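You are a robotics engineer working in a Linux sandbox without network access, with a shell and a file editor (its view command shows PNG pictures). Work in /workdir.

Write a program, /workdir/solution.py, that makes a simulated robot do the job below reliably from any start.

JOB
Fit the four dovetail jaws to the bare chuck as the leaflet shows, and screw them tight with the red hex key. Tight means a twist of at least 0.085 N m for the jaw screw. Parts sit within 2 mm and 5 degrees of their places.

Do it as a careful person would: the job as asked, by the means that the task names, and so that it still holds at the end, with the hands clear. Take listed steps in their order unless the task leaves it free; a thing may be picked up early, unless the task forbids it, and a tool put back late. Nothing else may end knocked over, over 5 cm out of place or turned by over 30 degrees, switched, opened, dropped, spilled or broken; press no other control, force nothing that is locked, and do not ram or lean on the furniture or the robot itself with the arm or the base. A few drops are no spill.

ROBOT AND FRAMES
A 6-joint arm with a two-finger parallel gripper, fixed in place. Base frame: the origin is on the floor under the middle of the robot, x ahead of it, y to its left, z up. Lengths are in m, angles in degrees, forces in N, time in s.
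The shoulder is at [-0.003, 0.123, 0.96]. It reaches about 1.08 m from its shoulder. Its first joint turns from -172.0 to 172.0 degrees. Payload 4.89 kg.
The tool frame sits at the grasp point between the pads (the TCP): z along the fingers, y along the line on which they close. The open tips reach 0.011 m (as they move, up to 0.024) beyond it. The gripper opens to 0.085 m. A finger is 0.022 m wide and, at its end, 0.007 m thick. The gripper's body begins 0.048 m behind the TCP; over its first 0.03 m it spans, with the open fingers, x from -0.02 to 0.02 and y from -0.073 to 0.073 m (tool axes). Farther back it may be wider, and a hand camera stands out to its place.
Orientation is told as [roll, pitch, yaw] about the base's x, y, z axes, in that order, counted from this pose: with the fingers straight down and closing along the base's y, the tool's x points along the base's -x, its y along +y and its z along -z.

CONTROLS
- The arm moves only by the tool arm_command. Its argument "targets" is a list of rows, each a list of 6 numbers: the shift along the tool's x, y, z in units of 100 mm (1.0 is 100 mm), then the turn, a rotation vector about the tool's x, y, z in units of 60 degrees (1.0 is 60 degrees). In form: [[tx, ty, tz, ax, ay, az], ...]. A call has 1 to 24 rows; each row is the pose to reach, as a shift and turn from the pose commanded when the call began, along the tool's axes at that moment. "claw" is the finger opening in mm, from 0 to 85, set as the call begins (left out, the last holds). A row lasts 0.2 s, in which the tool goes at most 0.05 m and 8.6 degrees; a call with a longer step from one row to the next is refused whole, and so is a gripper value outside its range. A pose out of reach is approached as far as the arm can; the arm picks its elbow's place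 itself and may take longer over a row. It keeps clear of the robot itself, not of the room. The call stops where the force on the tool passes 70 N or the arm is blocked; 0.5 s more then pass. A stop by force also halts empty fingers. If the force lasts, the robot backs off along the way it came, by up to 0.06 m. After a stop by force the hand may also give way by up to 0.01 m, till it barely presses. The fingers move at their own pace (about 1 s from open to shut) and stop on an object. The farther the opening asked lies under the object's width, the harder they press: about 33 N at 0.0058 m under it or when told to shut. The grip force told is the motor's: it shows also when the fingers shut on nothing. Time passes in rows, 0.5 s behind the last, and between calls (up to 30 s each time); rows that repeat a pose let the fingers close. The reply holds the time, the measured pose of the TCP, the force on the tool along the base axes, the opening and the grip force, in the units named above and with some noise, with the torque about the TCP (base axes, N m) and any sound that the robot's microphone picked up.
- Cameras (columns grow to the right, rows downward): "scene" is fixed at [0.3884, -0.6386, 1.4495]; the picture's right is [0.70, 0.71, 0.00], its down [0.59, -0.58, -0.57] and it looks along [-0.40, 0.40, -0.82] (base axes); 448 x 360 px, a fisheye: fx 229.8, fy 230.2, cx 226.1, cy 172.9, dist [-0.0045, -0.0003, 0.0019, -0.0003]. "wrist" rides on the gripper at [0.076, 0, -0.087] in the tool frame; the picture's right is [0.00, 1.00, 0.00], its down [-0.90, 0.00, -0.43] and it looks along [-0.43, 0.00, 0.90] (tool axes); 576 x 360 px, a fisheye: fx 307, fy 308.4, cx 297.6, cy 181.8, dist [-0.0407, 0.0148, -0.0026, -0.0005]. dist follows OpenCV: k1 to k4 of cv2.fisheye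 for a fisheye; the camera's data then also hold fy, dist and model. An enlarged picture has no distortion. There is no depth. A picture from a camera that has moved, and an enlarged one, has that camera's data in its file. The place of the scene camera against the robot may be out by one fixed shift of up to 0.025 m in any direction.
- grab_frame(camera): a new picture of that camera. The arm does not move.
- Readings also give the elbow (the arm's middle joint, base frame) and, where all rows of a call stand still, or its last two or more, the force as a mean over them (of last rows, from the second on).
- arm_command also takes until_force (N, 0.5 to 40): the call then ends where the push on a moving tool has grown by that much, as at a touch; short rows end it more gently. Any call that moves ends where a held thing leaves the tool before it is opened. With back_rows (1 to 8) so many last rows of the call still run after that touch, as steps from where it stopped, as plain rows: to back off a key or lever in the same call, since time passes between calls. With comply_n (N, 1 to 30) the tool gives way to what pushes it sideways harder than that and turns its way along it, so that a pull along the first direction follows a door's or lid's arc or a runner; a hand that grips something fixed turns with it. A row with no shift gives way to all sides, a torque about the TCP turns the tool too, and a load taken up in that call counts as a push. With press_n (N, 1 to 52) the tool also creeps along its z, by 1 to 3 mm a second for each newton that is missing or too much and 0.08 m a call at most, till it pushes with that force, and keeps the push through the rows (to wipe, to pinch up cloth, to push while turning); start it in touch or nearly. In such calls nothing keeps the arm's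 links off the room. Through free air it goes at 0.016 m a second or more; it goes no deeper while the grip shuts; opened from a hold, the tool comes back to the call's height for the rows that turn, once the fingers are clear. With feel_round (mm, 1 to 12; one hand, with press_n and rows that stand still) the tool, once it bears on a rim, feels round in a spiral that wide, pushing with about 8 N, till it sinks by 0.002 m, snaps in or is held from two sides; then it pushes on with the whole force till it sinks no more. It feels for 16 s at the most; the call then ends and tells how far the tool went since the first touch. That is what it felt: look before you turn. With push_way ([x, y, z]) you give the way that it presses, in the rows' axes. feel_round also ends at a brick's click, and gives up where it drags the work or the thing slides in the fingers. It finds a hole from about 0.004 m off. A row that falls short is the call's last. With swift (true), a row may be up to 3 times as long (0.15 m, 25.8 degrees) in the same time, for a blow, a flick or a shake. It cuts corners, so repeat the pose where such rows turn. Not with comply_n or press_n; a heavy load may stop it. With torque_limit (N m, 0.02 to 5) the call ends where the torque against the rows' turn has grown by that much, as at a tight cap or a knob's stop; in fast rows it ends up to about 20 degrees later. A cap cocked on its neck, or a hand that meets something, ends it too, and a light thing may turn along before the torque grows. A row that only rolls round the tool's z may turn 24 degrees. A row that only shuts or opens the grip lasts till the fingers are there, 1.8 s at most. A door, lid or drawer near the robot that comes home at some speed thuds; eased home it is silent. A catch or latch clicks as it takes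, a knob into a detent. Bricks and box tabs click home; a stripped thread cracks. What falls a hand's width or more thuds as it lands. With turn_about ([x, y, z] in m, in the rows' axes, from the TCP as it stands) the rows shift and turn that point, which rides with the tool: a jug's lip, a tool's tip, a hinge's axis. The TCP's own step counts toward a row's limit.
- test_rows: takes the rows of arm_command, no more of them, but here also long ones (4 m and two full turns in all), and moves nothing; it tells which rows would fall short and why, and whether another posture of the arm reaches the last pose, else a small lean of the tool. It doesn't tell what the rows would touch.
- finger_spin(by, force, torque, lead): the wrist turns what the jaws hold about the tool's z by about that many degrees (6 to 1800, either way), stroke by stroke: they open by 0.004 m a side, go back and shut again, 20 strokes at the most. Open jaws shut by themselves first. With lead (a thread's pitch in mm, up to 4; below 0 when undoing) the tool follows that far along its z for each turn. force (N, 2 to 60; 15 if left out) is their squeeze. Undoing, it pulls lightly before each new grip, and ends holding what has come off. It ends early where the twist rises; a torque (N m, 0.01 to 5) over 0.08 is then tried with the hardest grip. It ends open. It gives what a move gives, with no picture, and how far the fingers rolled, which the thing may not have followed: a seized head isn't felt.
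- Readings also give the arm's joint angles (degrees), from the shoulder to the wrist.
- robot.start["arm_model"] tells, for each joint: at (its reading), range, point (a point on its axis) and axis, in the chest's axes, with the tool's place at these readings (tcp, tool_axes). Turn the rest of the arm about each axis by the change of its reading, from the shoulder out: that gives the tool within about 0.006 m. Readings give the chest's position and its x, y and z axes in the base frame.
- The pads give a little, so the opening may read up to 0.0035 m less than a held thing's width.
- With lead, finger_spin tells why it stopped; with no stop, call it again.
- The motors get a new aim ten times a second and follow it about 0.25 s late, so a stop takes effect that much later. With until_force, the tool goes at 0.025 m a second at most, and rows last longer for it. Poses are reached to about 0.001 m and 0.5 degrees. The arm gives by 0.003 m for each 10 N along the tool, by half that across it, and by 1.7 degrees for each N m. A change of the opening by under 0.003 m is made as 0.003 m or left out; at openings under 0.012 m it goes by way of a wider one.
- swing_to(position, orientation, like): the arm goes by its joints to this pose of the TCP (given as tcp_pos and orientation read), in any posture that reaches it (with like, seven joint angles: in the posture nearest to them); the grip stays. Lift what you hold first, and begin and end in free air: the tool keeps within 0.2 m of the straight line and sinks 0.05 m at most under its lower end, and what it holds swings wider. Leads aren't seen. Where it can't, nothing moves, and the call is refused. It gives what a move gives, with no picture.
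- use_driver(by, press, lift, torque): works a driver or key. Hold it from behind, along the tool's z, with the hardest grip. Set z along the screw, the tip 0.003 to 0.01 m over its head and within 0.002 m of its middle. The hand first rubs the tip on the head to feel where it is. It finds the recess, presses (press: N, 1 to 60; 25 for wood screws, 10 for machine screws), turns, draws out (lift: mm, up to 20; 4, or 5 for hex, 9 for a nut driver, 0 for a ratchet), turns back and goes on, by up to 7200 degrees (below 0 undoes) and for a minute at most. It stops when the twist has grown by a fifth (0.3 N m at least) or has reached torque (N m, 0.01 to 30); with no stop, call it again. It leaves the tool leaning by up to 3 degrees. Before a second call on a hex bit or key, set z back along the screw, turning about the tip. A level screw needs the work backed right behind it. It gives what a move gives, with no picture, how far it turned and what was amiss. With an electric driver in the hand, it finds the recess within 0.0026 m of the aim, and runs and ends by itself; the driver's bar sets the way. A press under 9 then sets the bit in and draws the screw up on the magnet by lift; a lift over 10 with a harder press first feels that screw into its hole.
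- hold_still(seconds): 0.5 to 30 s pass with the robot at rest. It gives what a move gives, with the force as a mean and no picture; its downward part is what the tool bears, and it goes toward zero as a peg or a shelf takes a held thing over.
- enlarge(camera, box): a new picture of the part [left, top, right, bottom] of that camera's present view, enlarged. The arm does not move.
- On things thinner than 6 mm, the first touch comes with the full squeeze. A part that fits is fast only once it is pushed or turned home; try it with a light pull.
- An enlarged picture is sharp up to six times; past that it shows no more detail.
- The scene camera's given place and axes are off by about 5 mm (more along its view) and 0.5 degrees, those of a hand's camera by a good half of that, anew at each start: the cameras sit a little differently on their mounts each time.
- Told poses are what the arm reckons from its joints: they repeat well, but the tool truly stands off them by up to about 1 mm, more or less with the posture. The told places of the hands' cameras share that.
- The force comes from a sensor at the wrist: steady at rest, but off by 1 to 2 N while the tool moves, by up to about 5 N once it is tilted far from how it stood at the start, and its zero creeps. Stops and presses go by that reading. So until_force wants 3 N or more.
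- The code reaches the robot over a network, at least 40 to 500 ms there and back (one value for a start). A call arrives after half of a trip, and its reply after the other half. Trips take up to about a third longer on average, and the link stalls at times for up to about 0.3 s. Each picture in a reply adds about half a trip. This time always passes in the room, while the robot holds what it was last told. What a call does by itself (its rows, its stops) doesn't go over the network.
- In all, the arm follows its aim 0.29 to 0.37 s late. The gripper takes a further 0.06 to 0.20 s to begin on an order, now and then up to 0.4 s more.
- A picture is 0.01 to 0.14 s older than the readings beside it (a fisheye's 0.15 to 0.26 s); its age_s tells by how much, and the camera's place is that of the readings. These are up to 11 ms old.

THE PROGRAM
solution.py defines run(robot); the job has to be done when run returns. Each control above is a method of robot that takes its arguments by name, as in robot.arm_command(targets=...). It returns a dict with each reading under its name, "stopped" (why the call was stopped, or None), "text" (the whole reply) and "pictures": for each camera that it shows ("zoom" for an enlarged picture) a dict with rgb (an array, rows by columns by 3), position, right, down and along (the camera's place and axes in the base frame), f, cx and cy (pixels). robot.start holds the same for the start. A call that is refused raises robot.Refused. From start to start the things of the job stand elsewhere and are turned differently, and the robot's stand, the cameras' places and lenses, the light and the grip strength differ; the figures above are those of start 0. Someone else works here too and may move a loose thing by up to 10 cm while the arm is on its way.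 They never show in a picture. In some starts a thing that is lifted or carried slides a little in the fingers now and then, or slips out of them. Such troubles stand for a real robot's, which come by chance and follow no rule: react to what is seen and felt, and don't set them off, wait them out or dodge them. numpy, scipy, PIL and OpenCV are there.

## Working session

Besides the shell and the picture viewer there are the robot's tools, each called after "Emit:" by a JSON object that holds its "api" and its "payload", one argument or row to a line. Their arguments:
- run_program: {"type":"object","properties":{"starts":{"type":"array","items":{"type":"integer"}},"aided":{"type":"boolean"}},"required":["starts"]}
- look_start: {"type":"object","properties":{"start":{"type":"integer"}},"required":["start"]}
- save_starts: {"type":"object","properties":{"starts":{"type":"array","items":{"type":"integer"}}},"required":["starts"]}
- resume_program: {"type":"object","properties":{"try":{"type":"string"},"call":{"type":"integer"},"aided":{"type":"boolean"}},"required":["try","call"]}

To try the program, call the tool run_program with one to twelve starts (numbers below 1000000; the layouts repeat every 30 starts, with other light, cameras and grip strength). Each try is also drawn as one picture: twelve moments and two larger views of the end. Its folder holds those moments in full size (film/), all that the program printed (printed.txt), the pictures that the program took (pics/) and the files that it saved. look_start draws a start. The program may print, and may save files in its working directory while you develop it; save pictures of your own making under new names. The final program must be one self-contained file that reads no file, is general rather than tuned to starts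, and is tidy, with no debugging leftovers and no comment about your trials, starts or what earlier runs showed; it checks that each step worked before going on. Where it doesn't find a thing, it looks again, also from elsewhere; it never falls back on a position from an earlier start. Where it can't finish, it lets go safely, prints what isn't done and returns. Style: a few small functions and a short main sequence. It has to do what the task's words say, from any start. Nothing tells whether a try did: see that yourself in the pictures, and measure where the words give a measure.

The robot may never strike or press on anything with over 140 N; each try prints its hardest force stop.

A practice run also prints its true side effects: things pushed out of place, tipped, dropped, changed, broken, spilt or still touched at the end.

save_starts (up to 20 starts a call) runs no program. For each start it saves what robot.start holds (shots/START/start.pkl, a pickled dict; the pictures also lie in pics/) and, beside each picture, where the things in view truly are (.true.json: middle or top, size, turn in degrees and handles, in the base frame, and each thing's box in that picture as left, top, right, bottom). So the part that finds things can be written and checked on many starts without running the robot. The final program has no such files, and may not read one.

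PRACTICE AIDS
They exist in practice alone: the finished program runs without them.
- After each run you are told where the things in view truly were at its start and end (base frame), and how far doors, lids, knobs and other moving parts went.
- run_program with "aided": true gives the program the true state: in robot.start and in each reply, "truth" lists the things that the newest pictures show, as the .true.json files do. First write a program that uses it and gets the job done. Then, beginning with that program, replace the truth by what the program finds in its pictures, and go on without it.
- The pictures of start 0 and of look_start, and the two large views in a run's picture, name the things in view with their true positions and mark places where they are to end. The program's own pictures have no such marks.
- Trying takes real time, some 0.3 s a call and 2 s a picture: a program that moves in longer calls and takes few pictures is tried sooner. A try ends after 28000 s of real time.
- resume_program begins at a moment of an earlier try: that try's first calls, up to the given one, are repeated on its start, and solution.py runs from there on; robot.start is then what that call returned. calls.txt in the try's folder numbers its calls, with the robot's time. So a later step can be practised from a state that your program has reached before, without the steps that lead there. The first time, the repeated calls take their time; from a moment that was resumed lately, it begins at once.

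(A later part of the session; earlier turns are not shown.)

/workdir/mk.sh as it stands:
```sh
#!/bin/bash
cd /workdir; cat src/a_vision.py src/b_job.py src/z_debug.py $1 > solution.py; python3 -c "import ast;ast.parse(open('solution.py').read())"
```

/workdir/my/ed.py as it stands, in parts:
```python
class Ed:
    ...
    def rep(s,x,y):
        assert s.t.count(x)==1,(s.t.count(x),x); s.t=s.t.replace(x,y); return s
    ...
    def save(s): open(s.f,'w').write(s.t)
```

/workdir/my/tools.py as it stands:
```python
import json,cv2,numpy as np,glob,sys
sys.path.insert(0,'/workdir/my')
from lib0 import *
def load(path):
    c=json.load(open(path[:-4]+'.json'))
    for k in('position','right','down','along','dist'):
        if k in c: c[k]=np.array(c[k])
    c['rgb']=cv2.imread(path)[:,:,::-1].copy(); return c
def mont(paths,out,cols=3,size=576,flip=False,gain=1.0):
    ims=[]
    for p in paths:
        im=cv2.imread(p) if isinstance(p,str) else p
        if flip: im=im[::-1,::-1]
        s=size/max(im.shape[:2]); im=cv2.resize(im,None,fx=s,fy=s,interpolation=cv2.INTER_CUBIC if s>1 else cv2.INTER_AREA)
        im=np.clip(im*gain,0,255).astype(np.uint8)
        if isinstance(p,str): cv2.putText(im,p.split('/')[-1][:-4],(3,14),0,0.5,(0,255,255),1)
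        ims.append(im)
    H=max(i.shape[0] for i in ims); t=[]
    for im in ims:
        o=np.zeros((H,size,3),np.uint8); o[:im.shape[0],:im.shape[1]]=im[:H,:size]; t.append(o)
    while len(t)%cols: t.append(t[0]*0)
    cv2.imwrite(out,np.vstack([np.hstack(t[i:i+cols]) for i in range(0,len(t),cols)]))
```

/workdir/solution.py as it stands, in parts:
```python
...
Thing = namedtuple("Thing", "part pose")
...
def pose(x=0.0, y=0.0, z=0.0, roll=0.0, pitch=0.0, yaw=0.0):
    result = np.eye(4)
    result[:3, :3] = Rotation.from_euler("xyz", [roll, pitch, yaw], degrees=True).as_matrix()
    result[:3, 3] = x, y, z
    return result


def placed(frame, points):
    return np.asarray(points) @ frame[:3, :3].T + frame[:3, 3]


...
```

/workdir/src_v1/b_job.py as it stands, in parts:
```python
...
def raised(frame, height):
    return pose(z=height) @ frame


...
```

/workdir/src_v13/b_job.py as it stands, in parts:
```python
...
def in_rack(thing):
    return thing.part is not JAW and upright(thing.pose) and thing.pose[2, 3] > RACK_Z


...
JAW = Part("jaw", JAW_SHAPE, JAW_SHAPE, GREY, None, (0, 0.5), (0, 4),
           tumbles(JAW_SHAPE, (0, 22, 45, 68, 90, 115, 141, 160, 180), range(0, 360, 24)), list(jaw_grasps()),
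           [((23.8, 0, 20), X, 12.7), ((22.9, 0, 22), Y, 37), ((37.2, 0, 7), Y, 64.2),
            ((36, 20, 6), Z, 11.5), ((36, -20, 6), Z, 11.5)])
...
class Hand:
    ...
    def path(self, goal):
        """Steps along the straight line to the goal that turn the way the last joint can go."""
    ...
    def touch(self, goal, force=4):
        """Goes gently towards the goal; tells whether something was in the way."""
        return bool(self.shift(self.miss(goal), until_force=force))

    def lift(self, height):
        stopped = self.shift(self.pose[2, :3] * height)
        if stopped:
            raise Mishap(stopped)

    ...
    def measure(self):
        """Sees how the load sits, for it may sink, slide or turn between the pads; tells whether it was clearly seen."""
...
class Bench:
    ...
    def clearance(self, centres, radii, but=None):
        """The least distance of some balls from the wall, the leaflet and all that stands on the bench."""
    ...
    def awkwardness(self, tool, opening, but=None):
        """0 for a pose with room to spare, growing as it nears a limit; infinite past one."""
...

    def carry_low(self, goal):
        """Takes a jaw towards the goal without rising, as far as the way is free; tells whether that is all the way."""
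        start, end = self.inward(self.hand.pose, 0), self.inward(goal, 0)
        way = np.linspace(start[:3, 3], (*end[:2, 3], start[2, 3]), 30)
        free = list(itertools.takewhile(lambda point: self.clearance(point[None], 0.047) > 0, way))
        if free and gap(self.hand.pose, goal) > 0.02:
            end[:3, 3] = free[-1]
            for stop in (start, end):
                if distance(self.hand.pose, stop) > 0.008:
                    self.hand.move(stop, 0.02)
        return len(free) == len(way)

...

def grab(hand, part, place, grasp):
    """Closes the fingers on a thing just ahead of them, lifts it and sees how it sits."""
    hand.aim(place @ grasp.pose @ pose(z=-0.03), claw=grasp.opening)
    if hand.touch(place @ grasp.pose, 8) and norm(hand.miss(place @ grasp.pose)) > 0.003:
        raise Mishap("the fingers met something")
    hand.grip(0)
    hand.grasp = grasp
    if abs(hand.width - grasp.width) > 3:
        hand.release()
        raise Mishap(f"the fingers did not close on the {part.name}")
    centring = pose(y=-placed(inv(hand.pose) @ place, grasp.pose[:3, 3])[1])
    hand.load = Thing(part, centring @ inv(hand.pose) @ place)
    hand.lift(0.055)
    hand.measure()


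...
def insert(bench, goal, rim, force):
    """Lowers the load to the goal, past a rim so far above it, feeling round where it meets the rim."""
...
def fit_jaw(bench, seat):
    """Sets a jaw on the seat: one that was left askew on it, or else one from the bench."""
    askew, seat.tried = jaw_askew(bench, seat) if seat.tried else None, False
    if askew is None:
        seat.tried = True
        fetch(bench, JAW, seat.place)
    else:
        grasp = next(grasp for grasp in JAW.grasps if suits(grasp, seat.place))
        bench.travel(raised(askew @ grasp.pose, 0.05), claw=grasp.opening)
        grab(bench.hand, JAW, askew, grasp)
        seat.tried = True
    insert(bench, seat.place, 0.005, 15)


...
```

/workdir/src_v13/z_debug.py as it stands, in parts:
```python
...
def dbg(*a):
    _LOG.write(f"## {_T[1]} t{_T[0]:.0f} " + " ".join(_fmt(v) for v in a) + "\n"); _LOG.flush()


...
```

Emit:
{"api": "run_program", "payload": {
  "starts": [150,151,152,153,154]
}}

```text
start 150: the program ran to its end; ended at 1508 s after 497 calls; force stops 0; side effects: none; picture: runs/053_start150/film.png
truly, at the start (base frame, m): dovetail jaw middle [0.899, 0.194, 0.753], turned 128.0 degrees; dovetail jaw middle [0.606, 0.268, 0.753], turned -4.0 degrees; dovetail jaw middle [0.816, 0.347, 0.753], turned -83.0 degrees; dovetail jaw middle [0.723, 0.309, 0.753], turned -171.0 degrees; jaw screw middle [0.626, 0.031, 0.774], turned 174.0 degrees; jaw screw middle [0.672, 0.027, 0.774], turned 174.0 degrees; jaw screw middle [0.764, 0.017, 0.774], turned 174.0 degrees; red hex key middle [0.817, 0.012, 0.797], turned -96.0 degrees; miniature volcano bowl middle [0.62, -0.1, 0.751], turned -70.0 degrees; cherry egg cup middle [0.705, -0.1, 0.76], turned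 -90.0 degrees; screw rack middle [0.718, 0.022, 0.758], turned -96.0 degrees; purpleheart ring box middle [0.62, -0.185, 0.76], turned -90.0 degrees; walnut napkin ring middle [0.705, -0.185, 0.756], turned -90.0 degrees; address label middle [0.85, -0.15, 0.815], turned -90.0 degrees; label feeder middle [0.876, -0.15, 0.777], turned -90.0 degrees; postal carton left bottom flap middle [0.645, -0.32, 0.748], turned to 0.0 degrees (shut 90.0, open 0.0)
truly, at the end (base frame, m): dovetail jaw middle [0.747, 0.175, 0.829], turned -180.0 degrees; dovetail jaw middle [0.78, 0.208, 0.829], turned 90.0 degrees; dovetail jaw middle [0.78, 0.143, 0.829], turned -90.0 degrees; dovetail jaw middle [0.813, 0.175, 0.829], turned 0.0 degrees; jaw screw middle [0.741, 0.175, 0.823], turned 120.0 degrees; jaw screw middle [0.78, 0.214, 0.823], turned -114.0 degrees; jaw screw middle [0.78, 0.136, 0.823], turned 66.0 degrees; red hex key middle [0.818, 0.013, 0.797], turned -96.0 degrees; chuck jaws leaflet middle [1.059, 0.14, 0.873], turned -89.0 degrees; screw rack middle [0.718, 0.022, 0.758], turned -96.0 degrees
truly, parts that move: postal carton left bottom flap turns from 90 (shut) to 0 (open) degrees: 0 at the start, 0 to 0 on the way, 0 at the end
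All four jaws are fitted and screwed tight, and the key is back in the rack.

start 151: the program ran to its end; ended at 1798 s after 566 calls; force stops 0; side effects: none; picture: runs/053_start151/film.png
truly, at the start (base frame, m): dovetail jaw middle [0.715, 0.231, 0.753], turned 86.0 degrees; dovetail jaw middle [0.511, 0.319, 0.753], turned -45.0 degrees; dovetail jaw middle [0.538, 0.214, 0.753], turned -28.0 degrees; dovetail jaw middle [0.814, 0.185, 0.753], turned 30.0 degrees
truly, at the end (base frame, m): dovetail jaw middle [0.68, 0.107, 0.829], turned 91.0 degrees; dovetail jaw middle [0.647, 0.075, 0.829], turned -180.0 degrees; dovetail jaw middle [0.68, 0.042, 0.829], turned -90.0 degrees; dovetail jaw middle [0.713, 0.075, 0.829], turned -1.0 degrees; jaw screw middle [0.641, 0.075, 0.823], turned 136.0 degrees; jaw screw middle [0.68, 0.114, 0.823], turned -115.0 degrees; jaw screw middle [0.68, 0.036, 0.823], turned 62.0 degrees; red hex key middle [0.796, -0.047, 0.797], turned -83.0 degrees; screw rack middle [0.697, -0.058, 0.758], turned -84.0 degrees; chuck jaws leaflet middle [0.984, -0.011, 0.873], turned -85.0 degrees
truly, parts that move: postal carton left top flap turns from 90 (shut) to 0 (open) degrees: 0 at the start, 0 to 0 on the way, 0 at the end; postal carton left wall turns from 90 (shut) to 0 (open) degrees: 2 at the start, 2 to 2 on the way, 2 at the end; postal carton left bottom flap turns from 90 (shut) to 0 (open) degrees: 0 at the start, 0 to 0 on the way, 0 at the end
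Trying again: the fingers did not close on the jaw.
All four jaws are fitted and screwed tight, and the key is back in the rack.

start 152: the program ran to its end; ended at 1639 s after 564 calls; force stops 0; side effects: none; picture: runs/053_start152/film.png
truly, at the start (base frame, m): dovetail jaw middle [0.666, 0.163, 0.753], turned -158.0 degrees; dovetail jaw middle [0.652, 0.065, 0.753], turned 178.0 degrees; dovetail jaw middle [0.902, 0.047, 0.753], turned 119.0 degrees; dovetail jaw middle [0.768, 0.211, 0.753], turned -140.0 degrees; red hex key middle [0.797, -0.111, 0.797], turned -95.0 degrees; miniature volcano bowl middle [0.62, -0.2, 0.751], turned -70.0 degrees; screw rack middle [0.697, -0.103, 0.758], turned -95.0 degrees; cherry egg cup middle [0.705, -0.2, 0.76], turned -90.0 degrees; purpleheart ring box middle [0.62, -0.285, 0.76], turned -90.0 degrees; walnut napkin ring middle [0.705, -0.285, 0.756], turned -90.0 degrees; address label middle [0.85, -0.25, 0.815], turned -90.0 degrees
truly, at the end (base frame, m): dovetail jaw middle [0.813, 0.075, 0.829], turned 0.0 degrees; dovetail jaw middle [0.747, 0.075, 0.829], turned 180.0 degrees; dovetail jaw middle [0.78, 0.108, 0.829], turned 90.0 degrees; dovetail jaw middle [0.78, 0.042, 0.829], turned -90.0 degrees; jaw screw middle [0.741, 0.075, 0.823], turned 150.0 degrees; jaw screw middle [0.819, 0.075, 0.823], turned 155.0 degrees; jaw screw middle [0.78, 0.114, 0.823], turned -112.0 degrees; jaw screw middle [0.78, 0.036, 0.823], turned 56.0 degrees; red hex key middle [0.796, -0.111, 0.797], turned -94.0 degrees; screw rack middle [0.696, -0.103, 0.758], turned -95.0 degrees; chuck jaws leaflet middle [1.093, 0.026, 0.873], turned -87.0 degrees
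truly, parts that move: postal carton left wall turns from 90 (shut) to 0 (open) degrees: 2 at the start, 2 to 2 on the way, 2 at the end; postal carton left top flap turns from 90 (shut) to 0 (open) degrees: 0 at the start, 0 to 0 on the way, 0 at the end; postal carton left bottom flap turns from 90 (shut) to 0 (open) degrees: 0 at the start, 0 to 0 on the way, 0 at the end
All four jaws are fitted and screwed tight, and the key is back in the rack.

start 153: the program ran to its end; ended at 2051 s after 717 calls; force stops 0; side effects: none; picture: runs/053_start153/film.png
truly, at the start (base frame, m): dovetail jaw middle [0.685, -0.046, 0.753], turned 101.0 degrees; dovetail jaw middle [0.658, 0.232, 0.753], turned -116.0 degrees; dovetail jaw middle [0.992, 0.078, 0.753], turned 14.0 degrees; dovetail jaw middle [0.815, 0.234, 0.753], turned -141.0 degrees; jaw screw middle [0.802, -0.071, 0.774], turned -168.0 degrees; miniature volcano bowl middle [0.67, -0.2, 0.751], turned -70.0 degrees; cherry egg cup middle [0.755, -0.2, 0.76], turned -90.0 degrees; purpleheart ring box middle [0.67, -0.285, 0.76], turned -90.0 degrees; walnut napkin ring middle [0.755, -0.285, 0.756], turned -90.0 degrees; screw rack middle [0.893, -0.053, 0.758], turned -78.0 degrees
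truly, at the end (base frame, m): dovetail jaw middle [0.83, 0.108, 0.829], turned 90.0 degrees; dovetail jaw middle [0.83, 0.042, 0.829], turned -90.0 degrees; dovetail jaw middle [0.798, 0.075, 0.829], turned -180.0 degrees; dovetail jaw middle [0.863, 0.075, 0.829], turned 0.0 degrees; jaw screw middle [0.791, 0.075, 0.823], turned 159.0 degrees; jaw screw middle [0.869, 0.075, 0.823], turned 158.0 degrees; jaw screw middle [0.83, 0.114, 0.823], turned -111.0 degrees; jaw screw middle [0.83, 0.036, 0.823], turned 69.0 degrees; red hex key middle [0.996, -0.033, 0.797], turned -79.0 degrees; screw rack middle [0.897, -0.048, 0.758], turned -80.0 degrees; chuck jaws leaflet middle [1.13, 0.084, 0.873], turned -90.0 degrees
truly, parts that move: postal carton left bottom flap turns from 90 (shut) to 0 (open) degrees: 0 at the start, 0 to 0 on the way, 0 at the end; postal carton left wall turns from 90 (shut) to 0 (open) degrees: 2 at the start, 2 to 2 on the way, 2 at the end; postal carton front bottom flap turns from 90 (shut) to 0 (open) degrees: 0 at the start, 0 to 0 on the way, 0 at the end; postal carton left top flap turns from 90 (shut) to 0 (open) degrees: 0 at the start, 0 to 0 on the way, 0 at the end
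Trying again: the fingers did not close on the jaw.
All four jaws are fitted and screwed tight, and the key is back in the rack.

start 154: the program ran to its end; ended at 1347 s after 412 calls; force stops 0; side effects: cj jaw3 on the floor; picture: runs/053_start154/film.png
truly, at the start (base frame, m): dovetail jaw middle [0.77, 0.228, 0.753], turned 154.0 degrees; dovetail jaw middle [0.898, 0.093, 0.753], turned -26.0 degrees; dovetail jaw middle [0.658, 0.094, 0.753], turned -5.0 degrees; dovetail jaw middle [0.583, 0.242, 0.753], turned -11.0 degrees; jaw screw middle [0.597, -0.08, 0.774], turned -171.0 degrees
truly, at the end (base frame, m): dovetail jaw middle [0.78, 0.107, 0.829], turned 90.0 degrees; dovetail jaw middle [0.813, 0.075, 0.829], turned 0.0 degrees; dovetail jaw middle [0.78, 0.042, 0.829], turned -90.0 degrees; jaw screw middle [0.597, -0.08, 0.774], turned -171.0 degrees; jaw screw middle [0.643, -0.073, 0.774], turned -171.0 degrees; jaw screw middle [0.688, -0.066, 0.774], turned -171.0 degrees; red hex key middle [0.787, -0.051, 0.797], turned -81.0 degrees; address label middle [0.85, -0.25, 0.815], turned -90.0 degrees; label feeder middle [0.876, -0.25, 0.777], turned -90.0 degrees; screw rack middle [0.688, -0.066, 0.758], turned -81.0 degrees; cherry egg cup middle [0.705, -0.2, 0.76], turned -90.0 degrees; chuck jaws leaflet middle [1.104, 0.088, 0.873], turned -89.0 degrees; miniature volcano bowl middle [0.62, -0.2, 0.751], turned -70.0 degrees; purpleheart ring box middle [0.62, -0.285, 0.76], turned -90.0 degrees; postal carton left top flap middle [0.815, -0.42, 0.748], turned to 0.0 degrees (shut 90.0, open 0.0); postal carton left wall middle [0.73, -0.42, 0.748], turned to 2.0 degrees (shut 90.0, open 0.0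)
truly, parts that move: postal carton left top flap turns from 90 (shut) to 0 (open) degrees: 0 at the start, 0 to 0 on the way, 0 at the end; postal carton left wall turns from 90 (shut) to 0 (open) degrees: 2 at the start, 2 to 2 on the way, 2 at the end
Trying again: the jaw slipped out of the fingers.
Trying again: the jaw slipped out of the fingers.
Stopped: a jaw is nowhere to be seen. Not done:
- fit jaw (near)
- set screw (right)
- set screw (left)
- set screw (far)
- set screw (near)
- turn screw (right)
- turn screw (left)
- turn screw (far)
- turn screw (near)
- put key back
```

```bash
cd /workdir && md5sum solution.py && ls runs | tail -8 && cat runs/053_start154/printed.txt && awk '{print}' runs/053_start154/calls.txt | sed -n '120,290p' | awk '{printf "%s:%s:%s ", $1,$2,substr($NF,1,4)} END{print ""}'; cat my/pc.py my/pl.py
```

```text
310e3ac33e9382ba70a39b8b7e52478b  solution.py
051_start147
051_start148
051_start149
053_start150
053_start151
053_start152
053_start153
053_start154
Trying again: the jaw slipped out of the fingers.
Trying again: the jaw slipped out of the fingers.
Stopped: a jaw is nowhere to be seen. Not done:
- fit jaw (near)
- set screw (right)
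- set screw (left)
- set screw (far)
- set screw (near)
- turn screw (right)
- turn screw (left)
- turn screw (far)
- turn screw (near)
- put key back 
120:214.4:arm_ 121:215.9:arm_ 122:216.0:enla 123:218.5:arm_ 124:218.6:enla 125:223.6:arm_ 126:226.7:arm_ 127:226.8:enla 128:261.1:arm_ 129:261.2:enla 130:263.8:arm_ 131:263.9:enla 132:266.4:arm_ 133:266.5:enla 134:301.4:arm_ 135:304.5:arm_ 136:304.6:enla 137:307.2:arm_ 138:307.3:enla 139:309.8:arm_ 140:309.9:enla 141:341.7:arm_ 142:341.8:enla 143:344.3:arm_ 144:344.4:enla 145:347.0:arm_ 146:347.1:enla 147:382.0:arm_ 148:383.5:arm_ 149:383.6:enla 150:386.2:arm_ 151:386.3:enla 152:388.8:arm_ 153:388.9:enla 154:423.8:arm_ 155:425.3:arm_ 156:425.4:enla 157:428.0:arm_ 158:428.1:enla 159:430.6:arm_ 160:430.7:enla 161:463.1:arm_ 162:463.1:enla 163:465.7:arm_ 164:465.8:enla 165:468.4:arm_ 166:468.4:enla 167:500.0:arm_ 168:504.9:arm_ 169:506.4:arm_ 170:507.5:arm_ 171:507.6:enla 172:509.0:arm_ 173:510.1:arm_ 174:512.2:arm_ 175:513.5:arm_ 176:515.0:arm_ 177:515.1:enla 178:518.4:arm_ 179:519.7:arm_ 180:521.6:arm_ 181:522.7:arm_ 182:522.8:enla 183:524.0:arm_ 184:525.8:arm_ 185:526.9:arm_ 186:528.2:arm_ 187:529.7:arm_ 188:532.2:arm_ 189:533.7:arm_ 190:534.8:arm_ 191:538.1:arm_ 192:538.2:enla 193:543.4:arm_ 194:544.9:arm_ 195:545.0:enla 196:547.6:arm_ 197:552.5:arm_ 198:553.6:arm_ 199:553.7:enla 200:555.1:arm_ 201:556.2:arm_ 202:557.3:arm_ 203:558.4:arm_ 204:560.5:arm_ 205:561.8:arm_ 206:563.3:arm_ 207:563.4:enla 208:566.3:arm_ 209:567.5:arm_ 210:568.8:arm_ 211:569.9:arm_ 212:570.0:enla 213:571.3:arm_ 214:573.0:arm_ 215:574.1:arm_ 216:575.2:arm_ 217:576.3:arm_ 218:577.4:arm_ 219:578.8:arm_ 220:580.2:arm_ 221:582.2:arm_ 222:583.7:arm_ 223:587.0:arm_ 224:587.0:enla 225:590.6:arm_ 226:590.7:enla 227:592.8:arm_ 228:595.5:arm_ 229:596.6:arm_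 230:596.7:enla 231:598.1:arm_ 232:600.2:arm_ 233:601.5:arm_ 234:603.0:arm_ 235:603.1:enla 236:605.0:arm_ 237:606.3:arm_ 238:607.5:arm_ 239:608.6:arm_ 240:608.7:enla 241:610.0:arm_ 242:611.7:arm_ 243:612.8:arm_ 244:613.9:arm_ 245:615.0:arm_ 246:616.0:arm_ 247:617.4:arm_ 248:618.9:arm_ 249:621.5:arm_ 250:622.9:arm_ 251:624.0:arm_ 252:627.3:arm_ 253:627.4:enla 254:629.2:arm_ 255:629.3:enla 256:631.3:arm_ 257:632.8:arm_ 258:632.9:grab 259:633.6:enla 260:634.2:enla 261:634.7:enla 262:637.0:arm_ 263:637.1:grab 264:637.7:enla 265:638.2:enla 266:640.3:arm_ 267:640.4:grab 268:641.0:enla 269:641.5:enla 270:642.0:enla 271:644.6:arm_ 272:644.7:grab 273:645.4:enla 274:645.8:enla 275:648.3:arm_ 276:648.4:grab 277:649.0:enla 278:649.5:enla 279:656.1:arm_ 280:656.2:enla 281:658.7:arm_ 282:658.8:enla 283:661.4:arm_ 284:661.5:enla 285:695.6:arm_ 286:695.7:enla 287:698.3:arm_ 288:698.4:enla 289:700.9:arm_ 290:701.0:enla 
# pc.py cols size run:a-b,c   (call numbers as in calls.txt)
import sys,os,glob
sys.path.insert(0,'/workdir/my')
from tools import *
cols,size=int(sys.argv[1]),int(sys.argv[2]); ims=[]
for spec in sys.argv[3:]:
    r,cs=spec.split(':')
    files=sorted((p for p in glob.glob(f'/workdir/runs/{r}/pics/*.png') if int(os.path.basename(p).split('_')[0])>0),key=lambda p:int(os.path.basename(p).split('_')[0]))
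    calls=[int(l.split()[0]) for l in open(f'/workdir/runs/{r}/calls.txt') if l.split()[-1] in('enlarge','grab_frame')]
    print(len(files),len(calls))
    m=dict(zip(calls,files))
    for c in cs.split(','):
        a,b=(c.split('-')*2)[:2] if '-' in c else (c,c)
        for k in sorted(m):
            if int(a)<=k<=int(b):
                im=cv2.imread(m[k]); im=np.clip(im*(110/max(60,im.mean())),0,255).astype(np.uint8); cv2.putText(im,f"{r.split('start')[-1]}:{k}",(4,26),0,0.9,(0,255,255),2); ims.append(im)
mont(ims,'/workdir/my/v.png',cols=cols,size=size)
# pl.py run a b : camera places of the pictures
import json,glob,os,sys,numpy as np
r,a,b=sys.argv[1],int(sys.argv[2]),int(sys.argv[3])
files=sorted((p for p in glob.glob(f'/workdir/runs/{r}/pics/*.json') if int(os.path.basename(p).split('_')[0])>0),key=lambda p:int(os.path.basename(p).split('_')[0]))
L=[l.split() for l in open(f'/workdir/runs/{r}/calls.txt')]
calls=[(int(l[0]),l[1],l[-1][0]) for l in L if l[-1] in('enlarge','grab_frame')]; last=None
for (c,t,k),f in zip(calls,files):
    j=json.load(open(f)); p=np.round(np.array(j['position'])*100).astype(int).tolist()
    if a<=c<=b: print(f"{c}{k}"+('' if p==last else str(p).replace(' ','')),end=' '); last=p
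```

View /workdir/runs/053_start154/film.png

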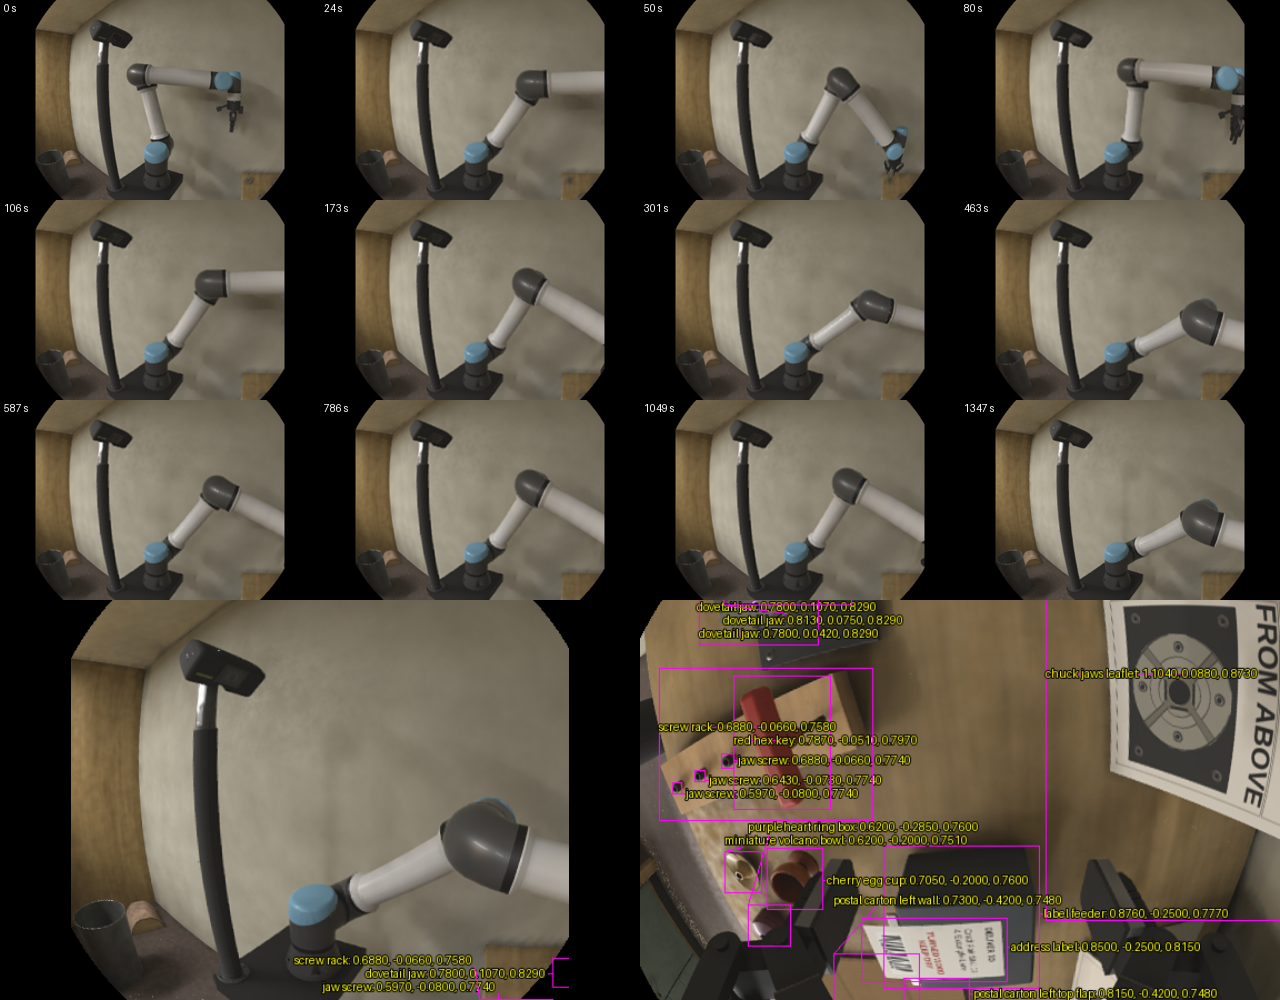

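```bash
cd /workdir && python3 my/pl.py 053_start154 1 275; echo; python3 my/pc.py 5 256 053_start154:40-101,171-258
```

```text
1g[31,24,118] 3g[34,24,129] 4e 6e[67,13,105] 8e[67,2,106] 10e[71,8,97] 12e[79,15,97] 15e[78,0,97] 18g[71,10,119] 20e[78,-5,100] 23g[71,10,119] 24e 25e 26e 27e 28e 29e 30e 32g[52,11,119] 33e 37e[56,17,96] 47e[78,-5,100] 48e 51g[70,11,119] 52e 53e 54e 55e 56e 57e 58e 60g[52,11,119] 61e 66e[53,21,96] 77e[78,-5,100] 78e 81g[70,10,119] 82e 83e 84e 85e 86e 87e 88e 90g[52,11,119] 91e 92e 93e 95g[61,21,119] 96e 97e 99g[70,-5,119] 100e 101e 102e 104g[50,-2,119] 105e 106e 108e[67,7,101] 110e[66,14,101] 112e[72,19,101] 115e[75,-5,101] 117e[68,-2,101] 119e[68,6,101] 122e[88,-2,101] 124e[81,-6,101] 127e[88,6,101] 129e[73,17,101] 131e[79,22,101] 133e[86,19,101] 136e[89,15,101] 138e[82,17,101] 140e[80,24,101] 142e[70,17,101] 144e[75,22,101] 146e[83,19,101] 149e[67,5,101] 151e[65,12,101] 153e[72,17,101] 156e[73,-2,101] 158e[66,1,101] 160e[66,8,101] 162e[83,-13,101] 164e[83,-5,101] 166e[90,-2,101] 171e[64,2,96] 177e[64,2,92] 182e[70,5,99] 192e[78,-5,100] 195e[78,20,100] 199e[74,16,96] 207e[75,16,92] 212e[71,10,99] 224e[78,19,100] 226e[75,7,100] 230e[86,3,96] 235e[86,3,92] 240e[80,0,99] 253e[75,7,100] 255e[66,8,100] 258g[71,10,119] 259e 260e 261e 263g[52,11,119] 264e 265e 267g[61,22,119] 268e[60,22,119] 269e 270e 272g[70,-5,119] 273e 274e 
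185 185
```

View /workdir/my/v.png

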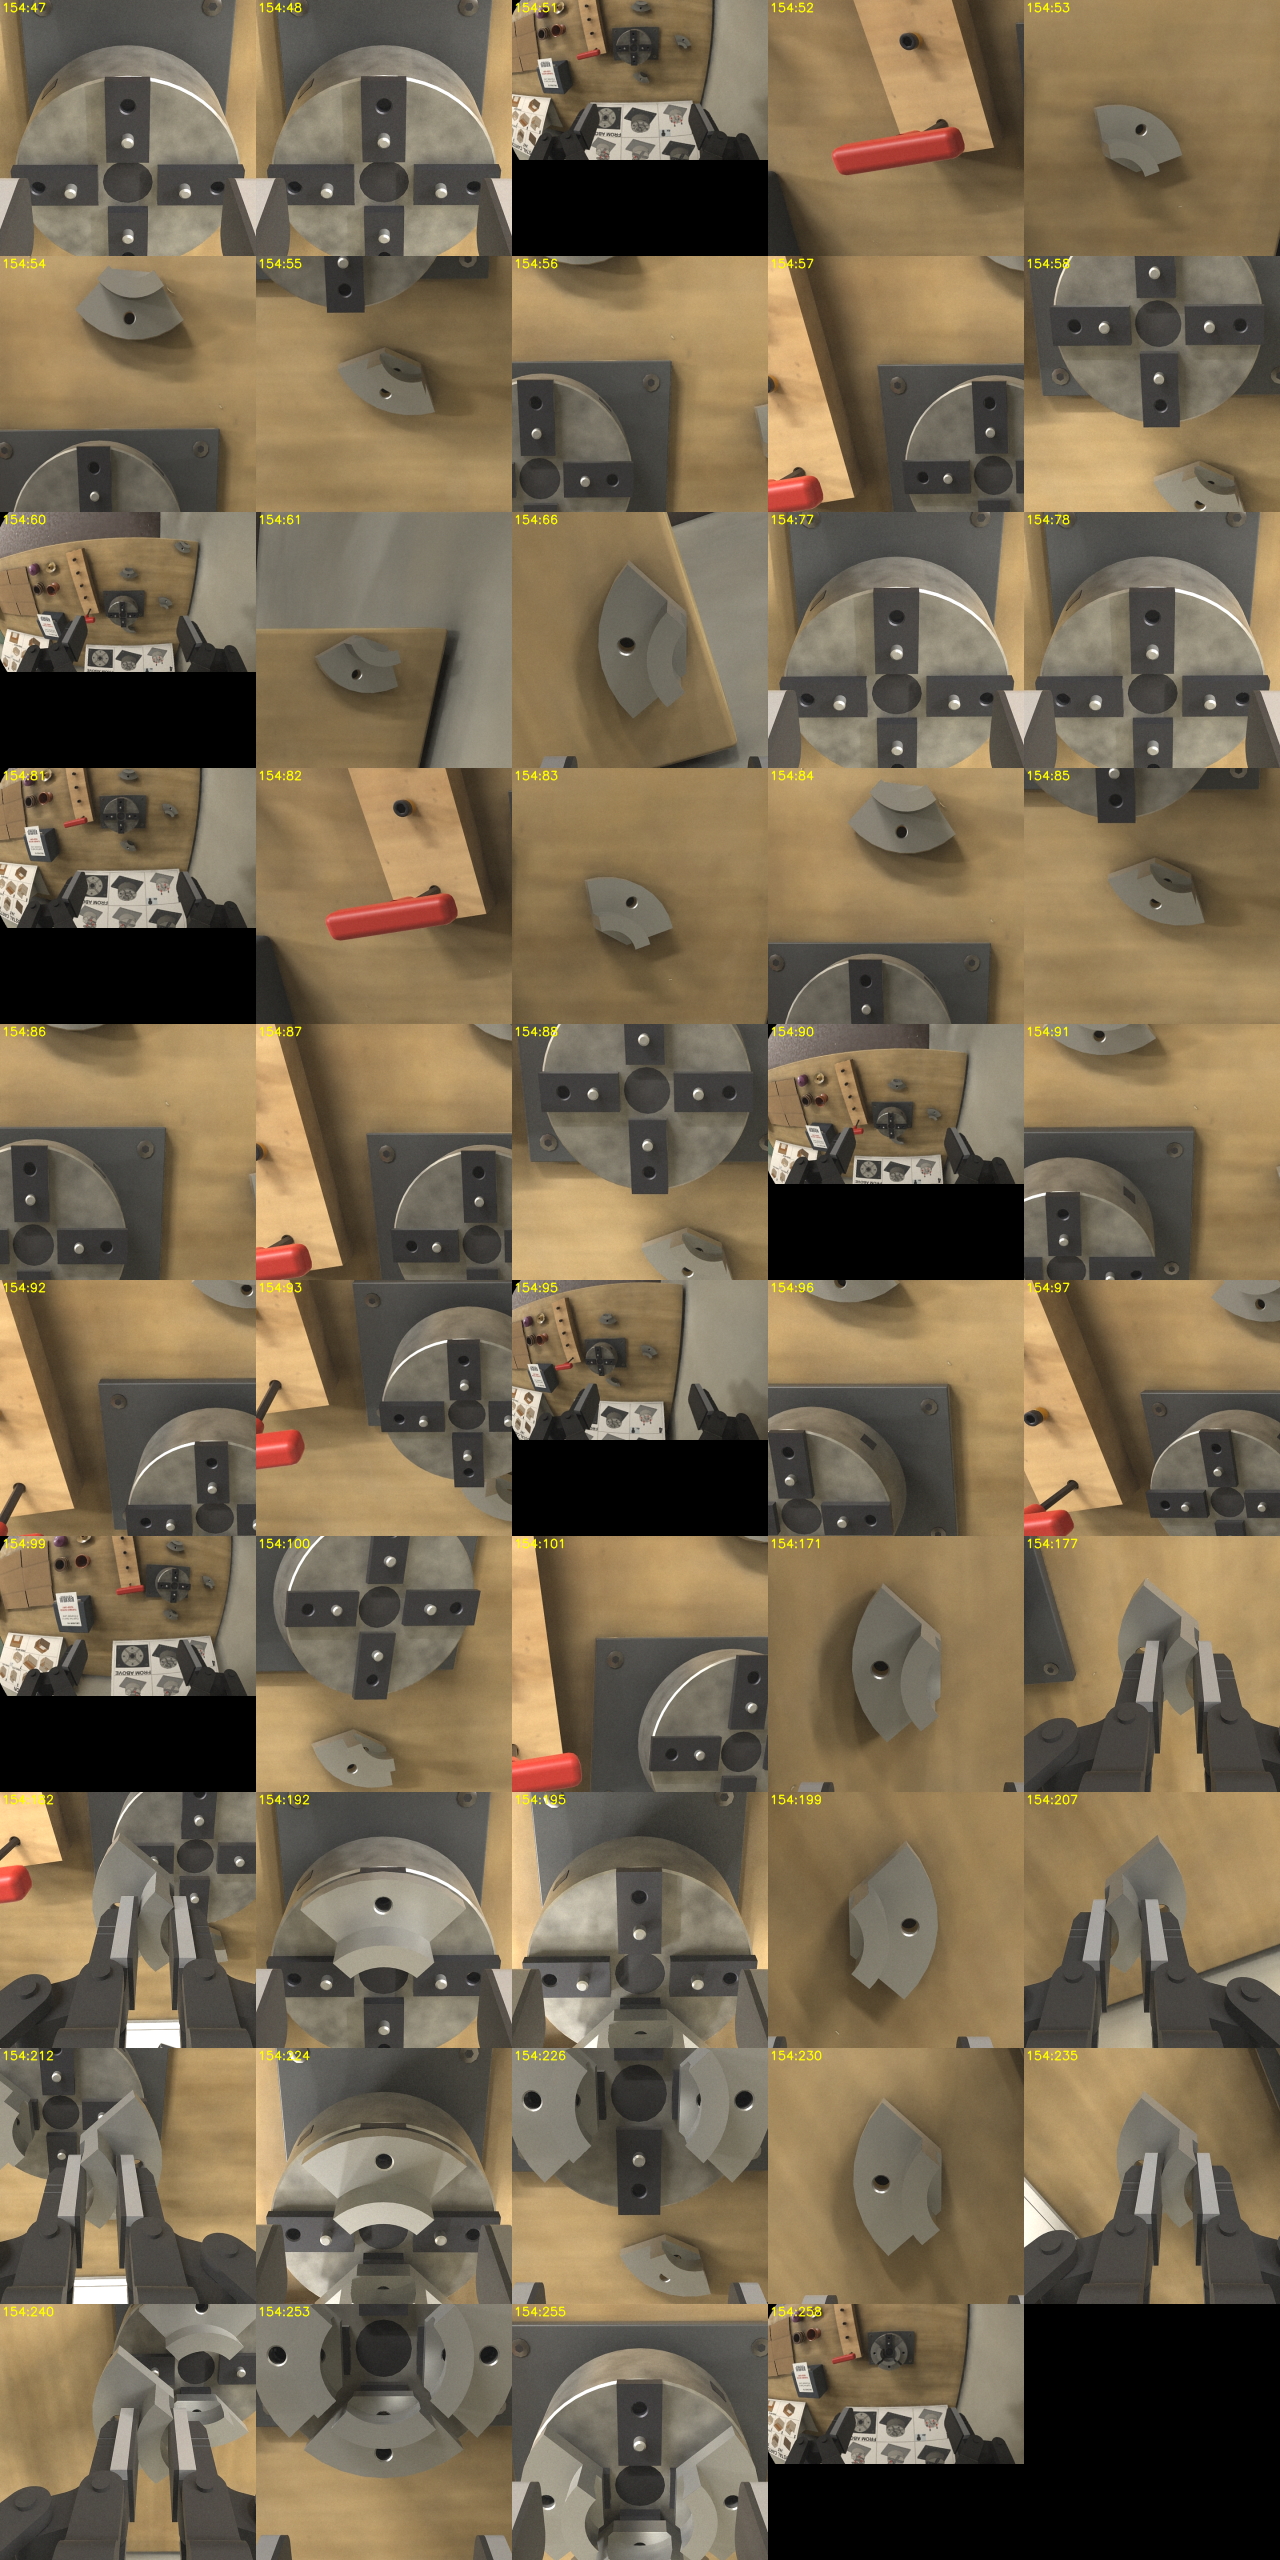

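```bash
cd /workdir && sed -n '33,48p;62,78p' runs/053_start154/calls.txt; python3 my/pc.py 4 400 053_start154:33,37,61,66; cat my/mkresume.py; cat src/z_debug.py
```

```text
33 39.6 s enlarge
34 44.5 s arm_command
35 47.3 s arm_command
36 48.4 s arm_command
37 48.5 s enlarge
38 50.0 s arm_command
39 51.0 s arm_command
40 52.1 s arm_command
41 53.2 s arm_command
42 55.3 s arm_command
43 56.6 s arm_command
44 58.0 s arm_command
45 59.3 s arm_command
46 61.8 s arm_command
47 61.9 s enlarge
48 62.1 s enlarge
62 80.4 s arm_command
63 83.3 s arm_command
64 84.4 s arm_command
65 85.5 s arm_command
66 85.6 s enlarge
67 87.0 s arm_command
68 88.1 s arm_command
69 89.2 s arm_command
70 90.3 s arm_command
71 92.4 s arm_command
72 93.9 s arm_command
73 95.3 s arm_command
74 96.6 s arm_command
75 97.7 s arm_command
76 100.3 s arm_command
77 100.4 s enlarge
78 100.6 s enlarge
185 185
import sys,pickle,numpy as np
# mkresume.py RUN CALL [dropkey] -> my/resume.py
d=pickle.load(open(f'/workdir/runs/{sys.argv[1]}/state.pkl','rb')); s=d[max(k for k in d if k<=int(sys.argv[2]))]
def f(v):
    if isinstance(v,np.ndarray): return f"np.array({v.tolist()})"
    if isinstance(v,(list,tuple)): return "["+",".join(f(x) for x in v)+"]"
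    return repr(float(v)) if isinstance(v,(np.floating,float)) else repr(v.item() if isinstance(v,np.bool_) else v)
src=open('/workdir/my/drop.py').read()+"\nSTATE={"+",".join(f"{k!r}:{f(v)}" for k,v in s.items())+"}\n"+"""

def restore(robot):
    robot.start = robot.hold_still(seconds=0.5)
    hand = Hand(robot); hand.camera_error = STATE["error"]; hand.first = hand.look()
    overview, limits = Bench.overview, Bench.measure_limits
    Bench.overview = Bench.measure_limits = lambda *a: None
    bench = Bench(hand, raised(STATE["frame"], SLIDE_Z - BENCH_Z))
    Bench.overview, Bench.measure_limits = overview, limits
    bench.rack, bench.pulled, bench.left, bench.leaflet = STATE["rack"], STATE["pulled"] * np.ones(3), STATE["left"], STATE["leaflet"]
    bench.vacated = STATE.get("vacated", [])
    for seat, s in zip(bench.seats, STATE["seats"]): seat.jaw, seat.screwed, seat.tight = s
    return bench

def step(bench, seat, check, action, drop=None):
    _DROP["left"] = drop
    try:
        persist(bench, seat, check, action); dbg("STEP OK", action.__name__, drop); return True
    except Defeat as d:
        dbg("DEFEAT", action.__name__, d); empty_hand(bench)

def drop_key(bench, far):
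    def act(bench, _):
        fetch(bench, KEY, bench.rack)
        _DROP["left"] = far; _DROP["key"] = True
        bench.travel(pose(*placed(bench.frame, (-0.09, 0.11, 0.235)), yaw=heading(bench.frame[:, 0])) @ DOWN)
        bench.hand.touch(bench.hand.pose)
    _DROP.pop("key", None)
    step(bench, None, lambda *a: "key" in _DROP, act)
    return step(bench, None, key_is_back, put_key_back)

def _run(robot):
    bench = restore(robot)
"""+"".join("    "+l+"\n" for l in sys.argv[3].split(";;"))
open('/workdir/my/resume.py','w').write(src)


# ================= development only
_LOG = open("log.txt", "w")
_T = [0.0, 0]
_CAP = [1300]


def _fmt(a):
    if isinstance(a, np.ndarray) and a.shape == (4, 4):
        return "<" + " ".join(f"{v:.1f}" for v in np.r_[a[:3, 3] * 1000, Rotation.from_matrix(a[:3, :3]).as_euler("xyz", degrees=True)]) + ">"
    if isinstance(a, (float, np.floating)):
        return f"{a:.3f}"
    if isinstance(a, (tuple, list, np.ndarray)):
        return "(" + " ".join(_fmt(v) for v in a) + ")"
    return str(a)


def dbg(*a):
    _LOG.write(f"## {_T[1]} t{_T[0]:.0f} " + " ".join(_fmt(v) for v in a) + "\n"); _LOG.flush()


class _Spy:
    def __init__(s, r):
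        s._r = r; s.start = r.start; s.Refused = r.Refused

    def __getattr__(s, name):
        def call(**kw):
            if _T[1] > _CAP[0]: raise RuntimeError("development call cap")
            rep = getattr(s._r, name)(**kw); _T[1] += 1
            k = {a: b for a, b in kw.items() if a != "targets"}
            if "targets" in kw: k["n"] = len(kw["targets"])
            line = f"{_T[1]} {name[:3]} {k}"
            if "tcp_pos" in rep:
                _T[0] = rep["time"]
                line += f" t{rep['time']:.1f} p{rep['tcp_pos']} o{rep['orientation']} F{rep['wrist_force']} T{rep['wrist_torque']} w{rep['grip_width']} g{rep['grasp_force']} j6 {rep['joint angles'][-1]}"
                extra = [l for l in rep["text"].split("\n") if not l.startswith(("time", "tcp_pos", "orientation", "wrist_", "grip_w", "grasp_f", "joint", "elbow", "chest", "truth"))]
                if extra: line += " !! " + " | ".join(extra)
            elif rep.get("truth"):
                line += " " + "; ".join(f"{t['name'].split()[-1]} {t['centre']} y{t['yaw']} t{t['tilt']} z{t['foot_top_z']}" for t in rep["truth"]
                                        if "centre" in t and t["name"] in ("dovetail jaw", "jaw screw", "red hex key", "screw rack"))
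            _LOG.write(line + "\n"); _LOG.flush()
            return rep
        return call


_STATES = {}


def save_state(bench, tag):
    import pickle
    dbg("STATE", tag)
    _STATES[_T[1]] = dict(tag=tag, error=bench.hand.camera_error, frame=bench.frame, rack=bench.rack, pulled=bench.pulled, left=bench.left, leaflet=bench.leaflet, vacated=list(bench.vacated),
                          seats=[(s.jaw, s.screwed, s.tight) for s in bench.seats])
    pickle.dump(_STATES, open("state.pkl", "wb"))


_run = run


def run(robot):
    import traceback
    try:
        _run(_Spy(robot))
    except Exception:
        dbg(traceback.format_exc()); print(traceback.format_exc()[-600:])
```

View /workdir/my/v.png

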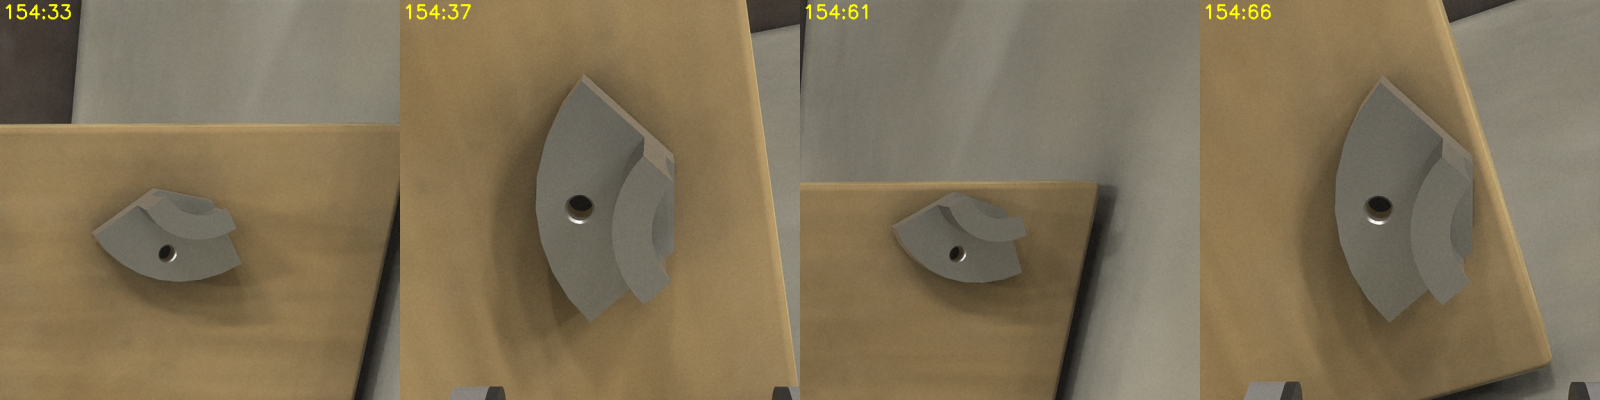

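```bash
cd /workdir && cat > my/e81.py <<'EOF'
import sys; sys.path.insert(0,'my')
from ed import Ed
e=Ed('b_job.py')
e.rep('''    def carry_low(self, goal):
''','''    def leave_edge(self):
        """Takes a load that is near the bench's front edge farther in, close over the top and as far as the way is free."""
        def free(way):
            return self.clearance(corners + way, 0.008) > 0 and self.awkwardness(pose(*way) @ start, hand.grasp.opening) < np.inf

        hand, start, ways = self.hand, raised(self.hand.pose, 0.02), []
        corners = placed(start @ hand.load.pose, hand.load.part.solid.corners)
        depths = np.arange(0.01, -0.12 - placed(inv(self.frame), corners.mean(0))[0], 0.01)
        for slant in (0, -0.5, 0.5, -1, 1):
            ways += itertools.takewhile(free, np.outer(depths, self.frame[:3, :3] @ (1, slant, 0)))
        dbg("edge", len(depths), len(ways))  #D
        if ways:
            hand.lift(0.02)
            hand.touch(pose(*max(ways, key=lambda way: way @ self.frame[:3, 0] - norm(way) / 4)) @ start, 8)

    def carry_low(self, goal):
''')
e.rep('''def grab(hand, part, place, grasp):
    """Closes the fingers on a thing just ahead of them, lifts it and sees how it sits."""
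''','''def grab(bench, part, place, grasp):
    """Closes the fingers on a thing just ahead of them, lifts it and sees how it sits."""
    hand = bench.hand
''')
e.rep('''    hand.lift(0.055)
    hand.measure()
''','''    height = hand.pose[2, 3] + 0.055
    if not in_rack(Thing(part, place)):
        bench.leave_edge()
    hand.lift(height - hand.pose[2, 3])
    hand.measure()
''')
e.rep('    grab(hand, part, place, grasp)\n','    grab(bench, part, place, grasp)\n')
e.rep('grab(bench.hand, JAW, askew, grasp)','grab(bench, JAW, askew, grasp)')
e.save()
EOF
python3 my/e81.py; echo '_CAP[0] = 150' > my/cap150.py; ./mk.sh my/cap150.py; grep -n "grab(" solution.py; awk 'length>130' src/b_job.py | grep -v '#D$'
```

```text
901:def grab(bench, part, place, grasp):
934:    grab(bench, part, place, grasp)
1109:        grab(bench, JAW, askew, grasp)
```

Emit:
{"api": "run_program", "payload": {
  "starts": [154],
  "aided": true
}}

```text
start 154: the program ran to its end; ended at 215 s after 151 calls; force stops 0; side effects: none; picture: runs/054_start154/film.png
truly, at the start (base frame, m): dovetail jaw middle [0.77, 0.228, 0.753], turned 154.0 degrees; dovetail jaw middle [0.898, 0.093, 0.753], turned -26.0 degrees; dovetail jaw middle [0.658, 0.094, 0.753], turned -5.0 degrees; dovetail jaw middle [0.583, 0.242, 0.753], turned -11.0 degrees; jaw screw middle [0.597, -0.08, 0.774], turned -171.0 degrees
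truly, at the end (base frame, m): dovetail jaw middle [0.78, 0.107, 0.829], turned 90.0 degrees; dovetail jaw middle [0.898, 0.093, 0.753], turned -26.0 degrees; dovetail jaw middle [0.813, 0.075, 0.829], turned 0.0 degrees; dovetail jaw middle [0.78, 0.042, 0.829], turned -90.0 degrees; jaw screw middle [0.597, -0.08, 0.774], turned -171.0 degrees; jaw screw middle [0.643, -0.073, 0.774], turned -171.0 degrees; jaw screw middle [0.688, -0.066, 0.774], turned -171.0 degrees; jaw screw middle [0.734, -0.059, 0.774], turned -171.0 degrees; red hex key middle [0.787, -0.051, 0.797], turned -81.0 degrees; screw rack middle [0.688, -0.066, 0.758], turned -81.0 degrees; cherry egg cup middle [0.705, -0.2, 0.76], turned -90.0 degrees; miniature volcano bowl middle [0.62, -0.2, 0.751], turned -70.0 degrees; address label middle [0.85, -0.25, 0.815], turned -90.0 degrees; chuck jaws leaflet middle [1.104, 0.088, 0.873], turned -89.0 degrees; label feeder middle [0.876, -0.25, 0.777], turned -90.0 degrees; walnut napkin ring middle [0.705, -0.285, 0.756], turned -90.0 degrees
Trying again: the fingers did not close on the jaw.
 + 15))
    ~~~~~~~~~^^^^^^^^^^^^^^^^^^^^^^^^^^^^^
  File "solution.py", line 535, in grip
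    self.send([np.eye(4)], claw=opening)
    ~~~~~~~~~^^^^^^^^^^^^^^^^^^^^^^^^^^^
  File "solution.py", line 475, in send
    return self.note(self.robot.arm_command(targets=np.array(rows).tolist(), **options))
                     ~~~~~~~~~~~~~~~~~~~~~~^^^^^^^^^^^^^^^^^^^^^^^^^^^^^^^^^^^^^^^^^^^^
  File "solution.py", line 1271, in call
    if _T[1] > _CAP[0]: raise RuntimeError("development call cap")
                        ^^^^^^^^^^^^^^^^^^^^^^^^^^^^^^^^^^^^^^^^^^
RuntimeError: development call cap
```

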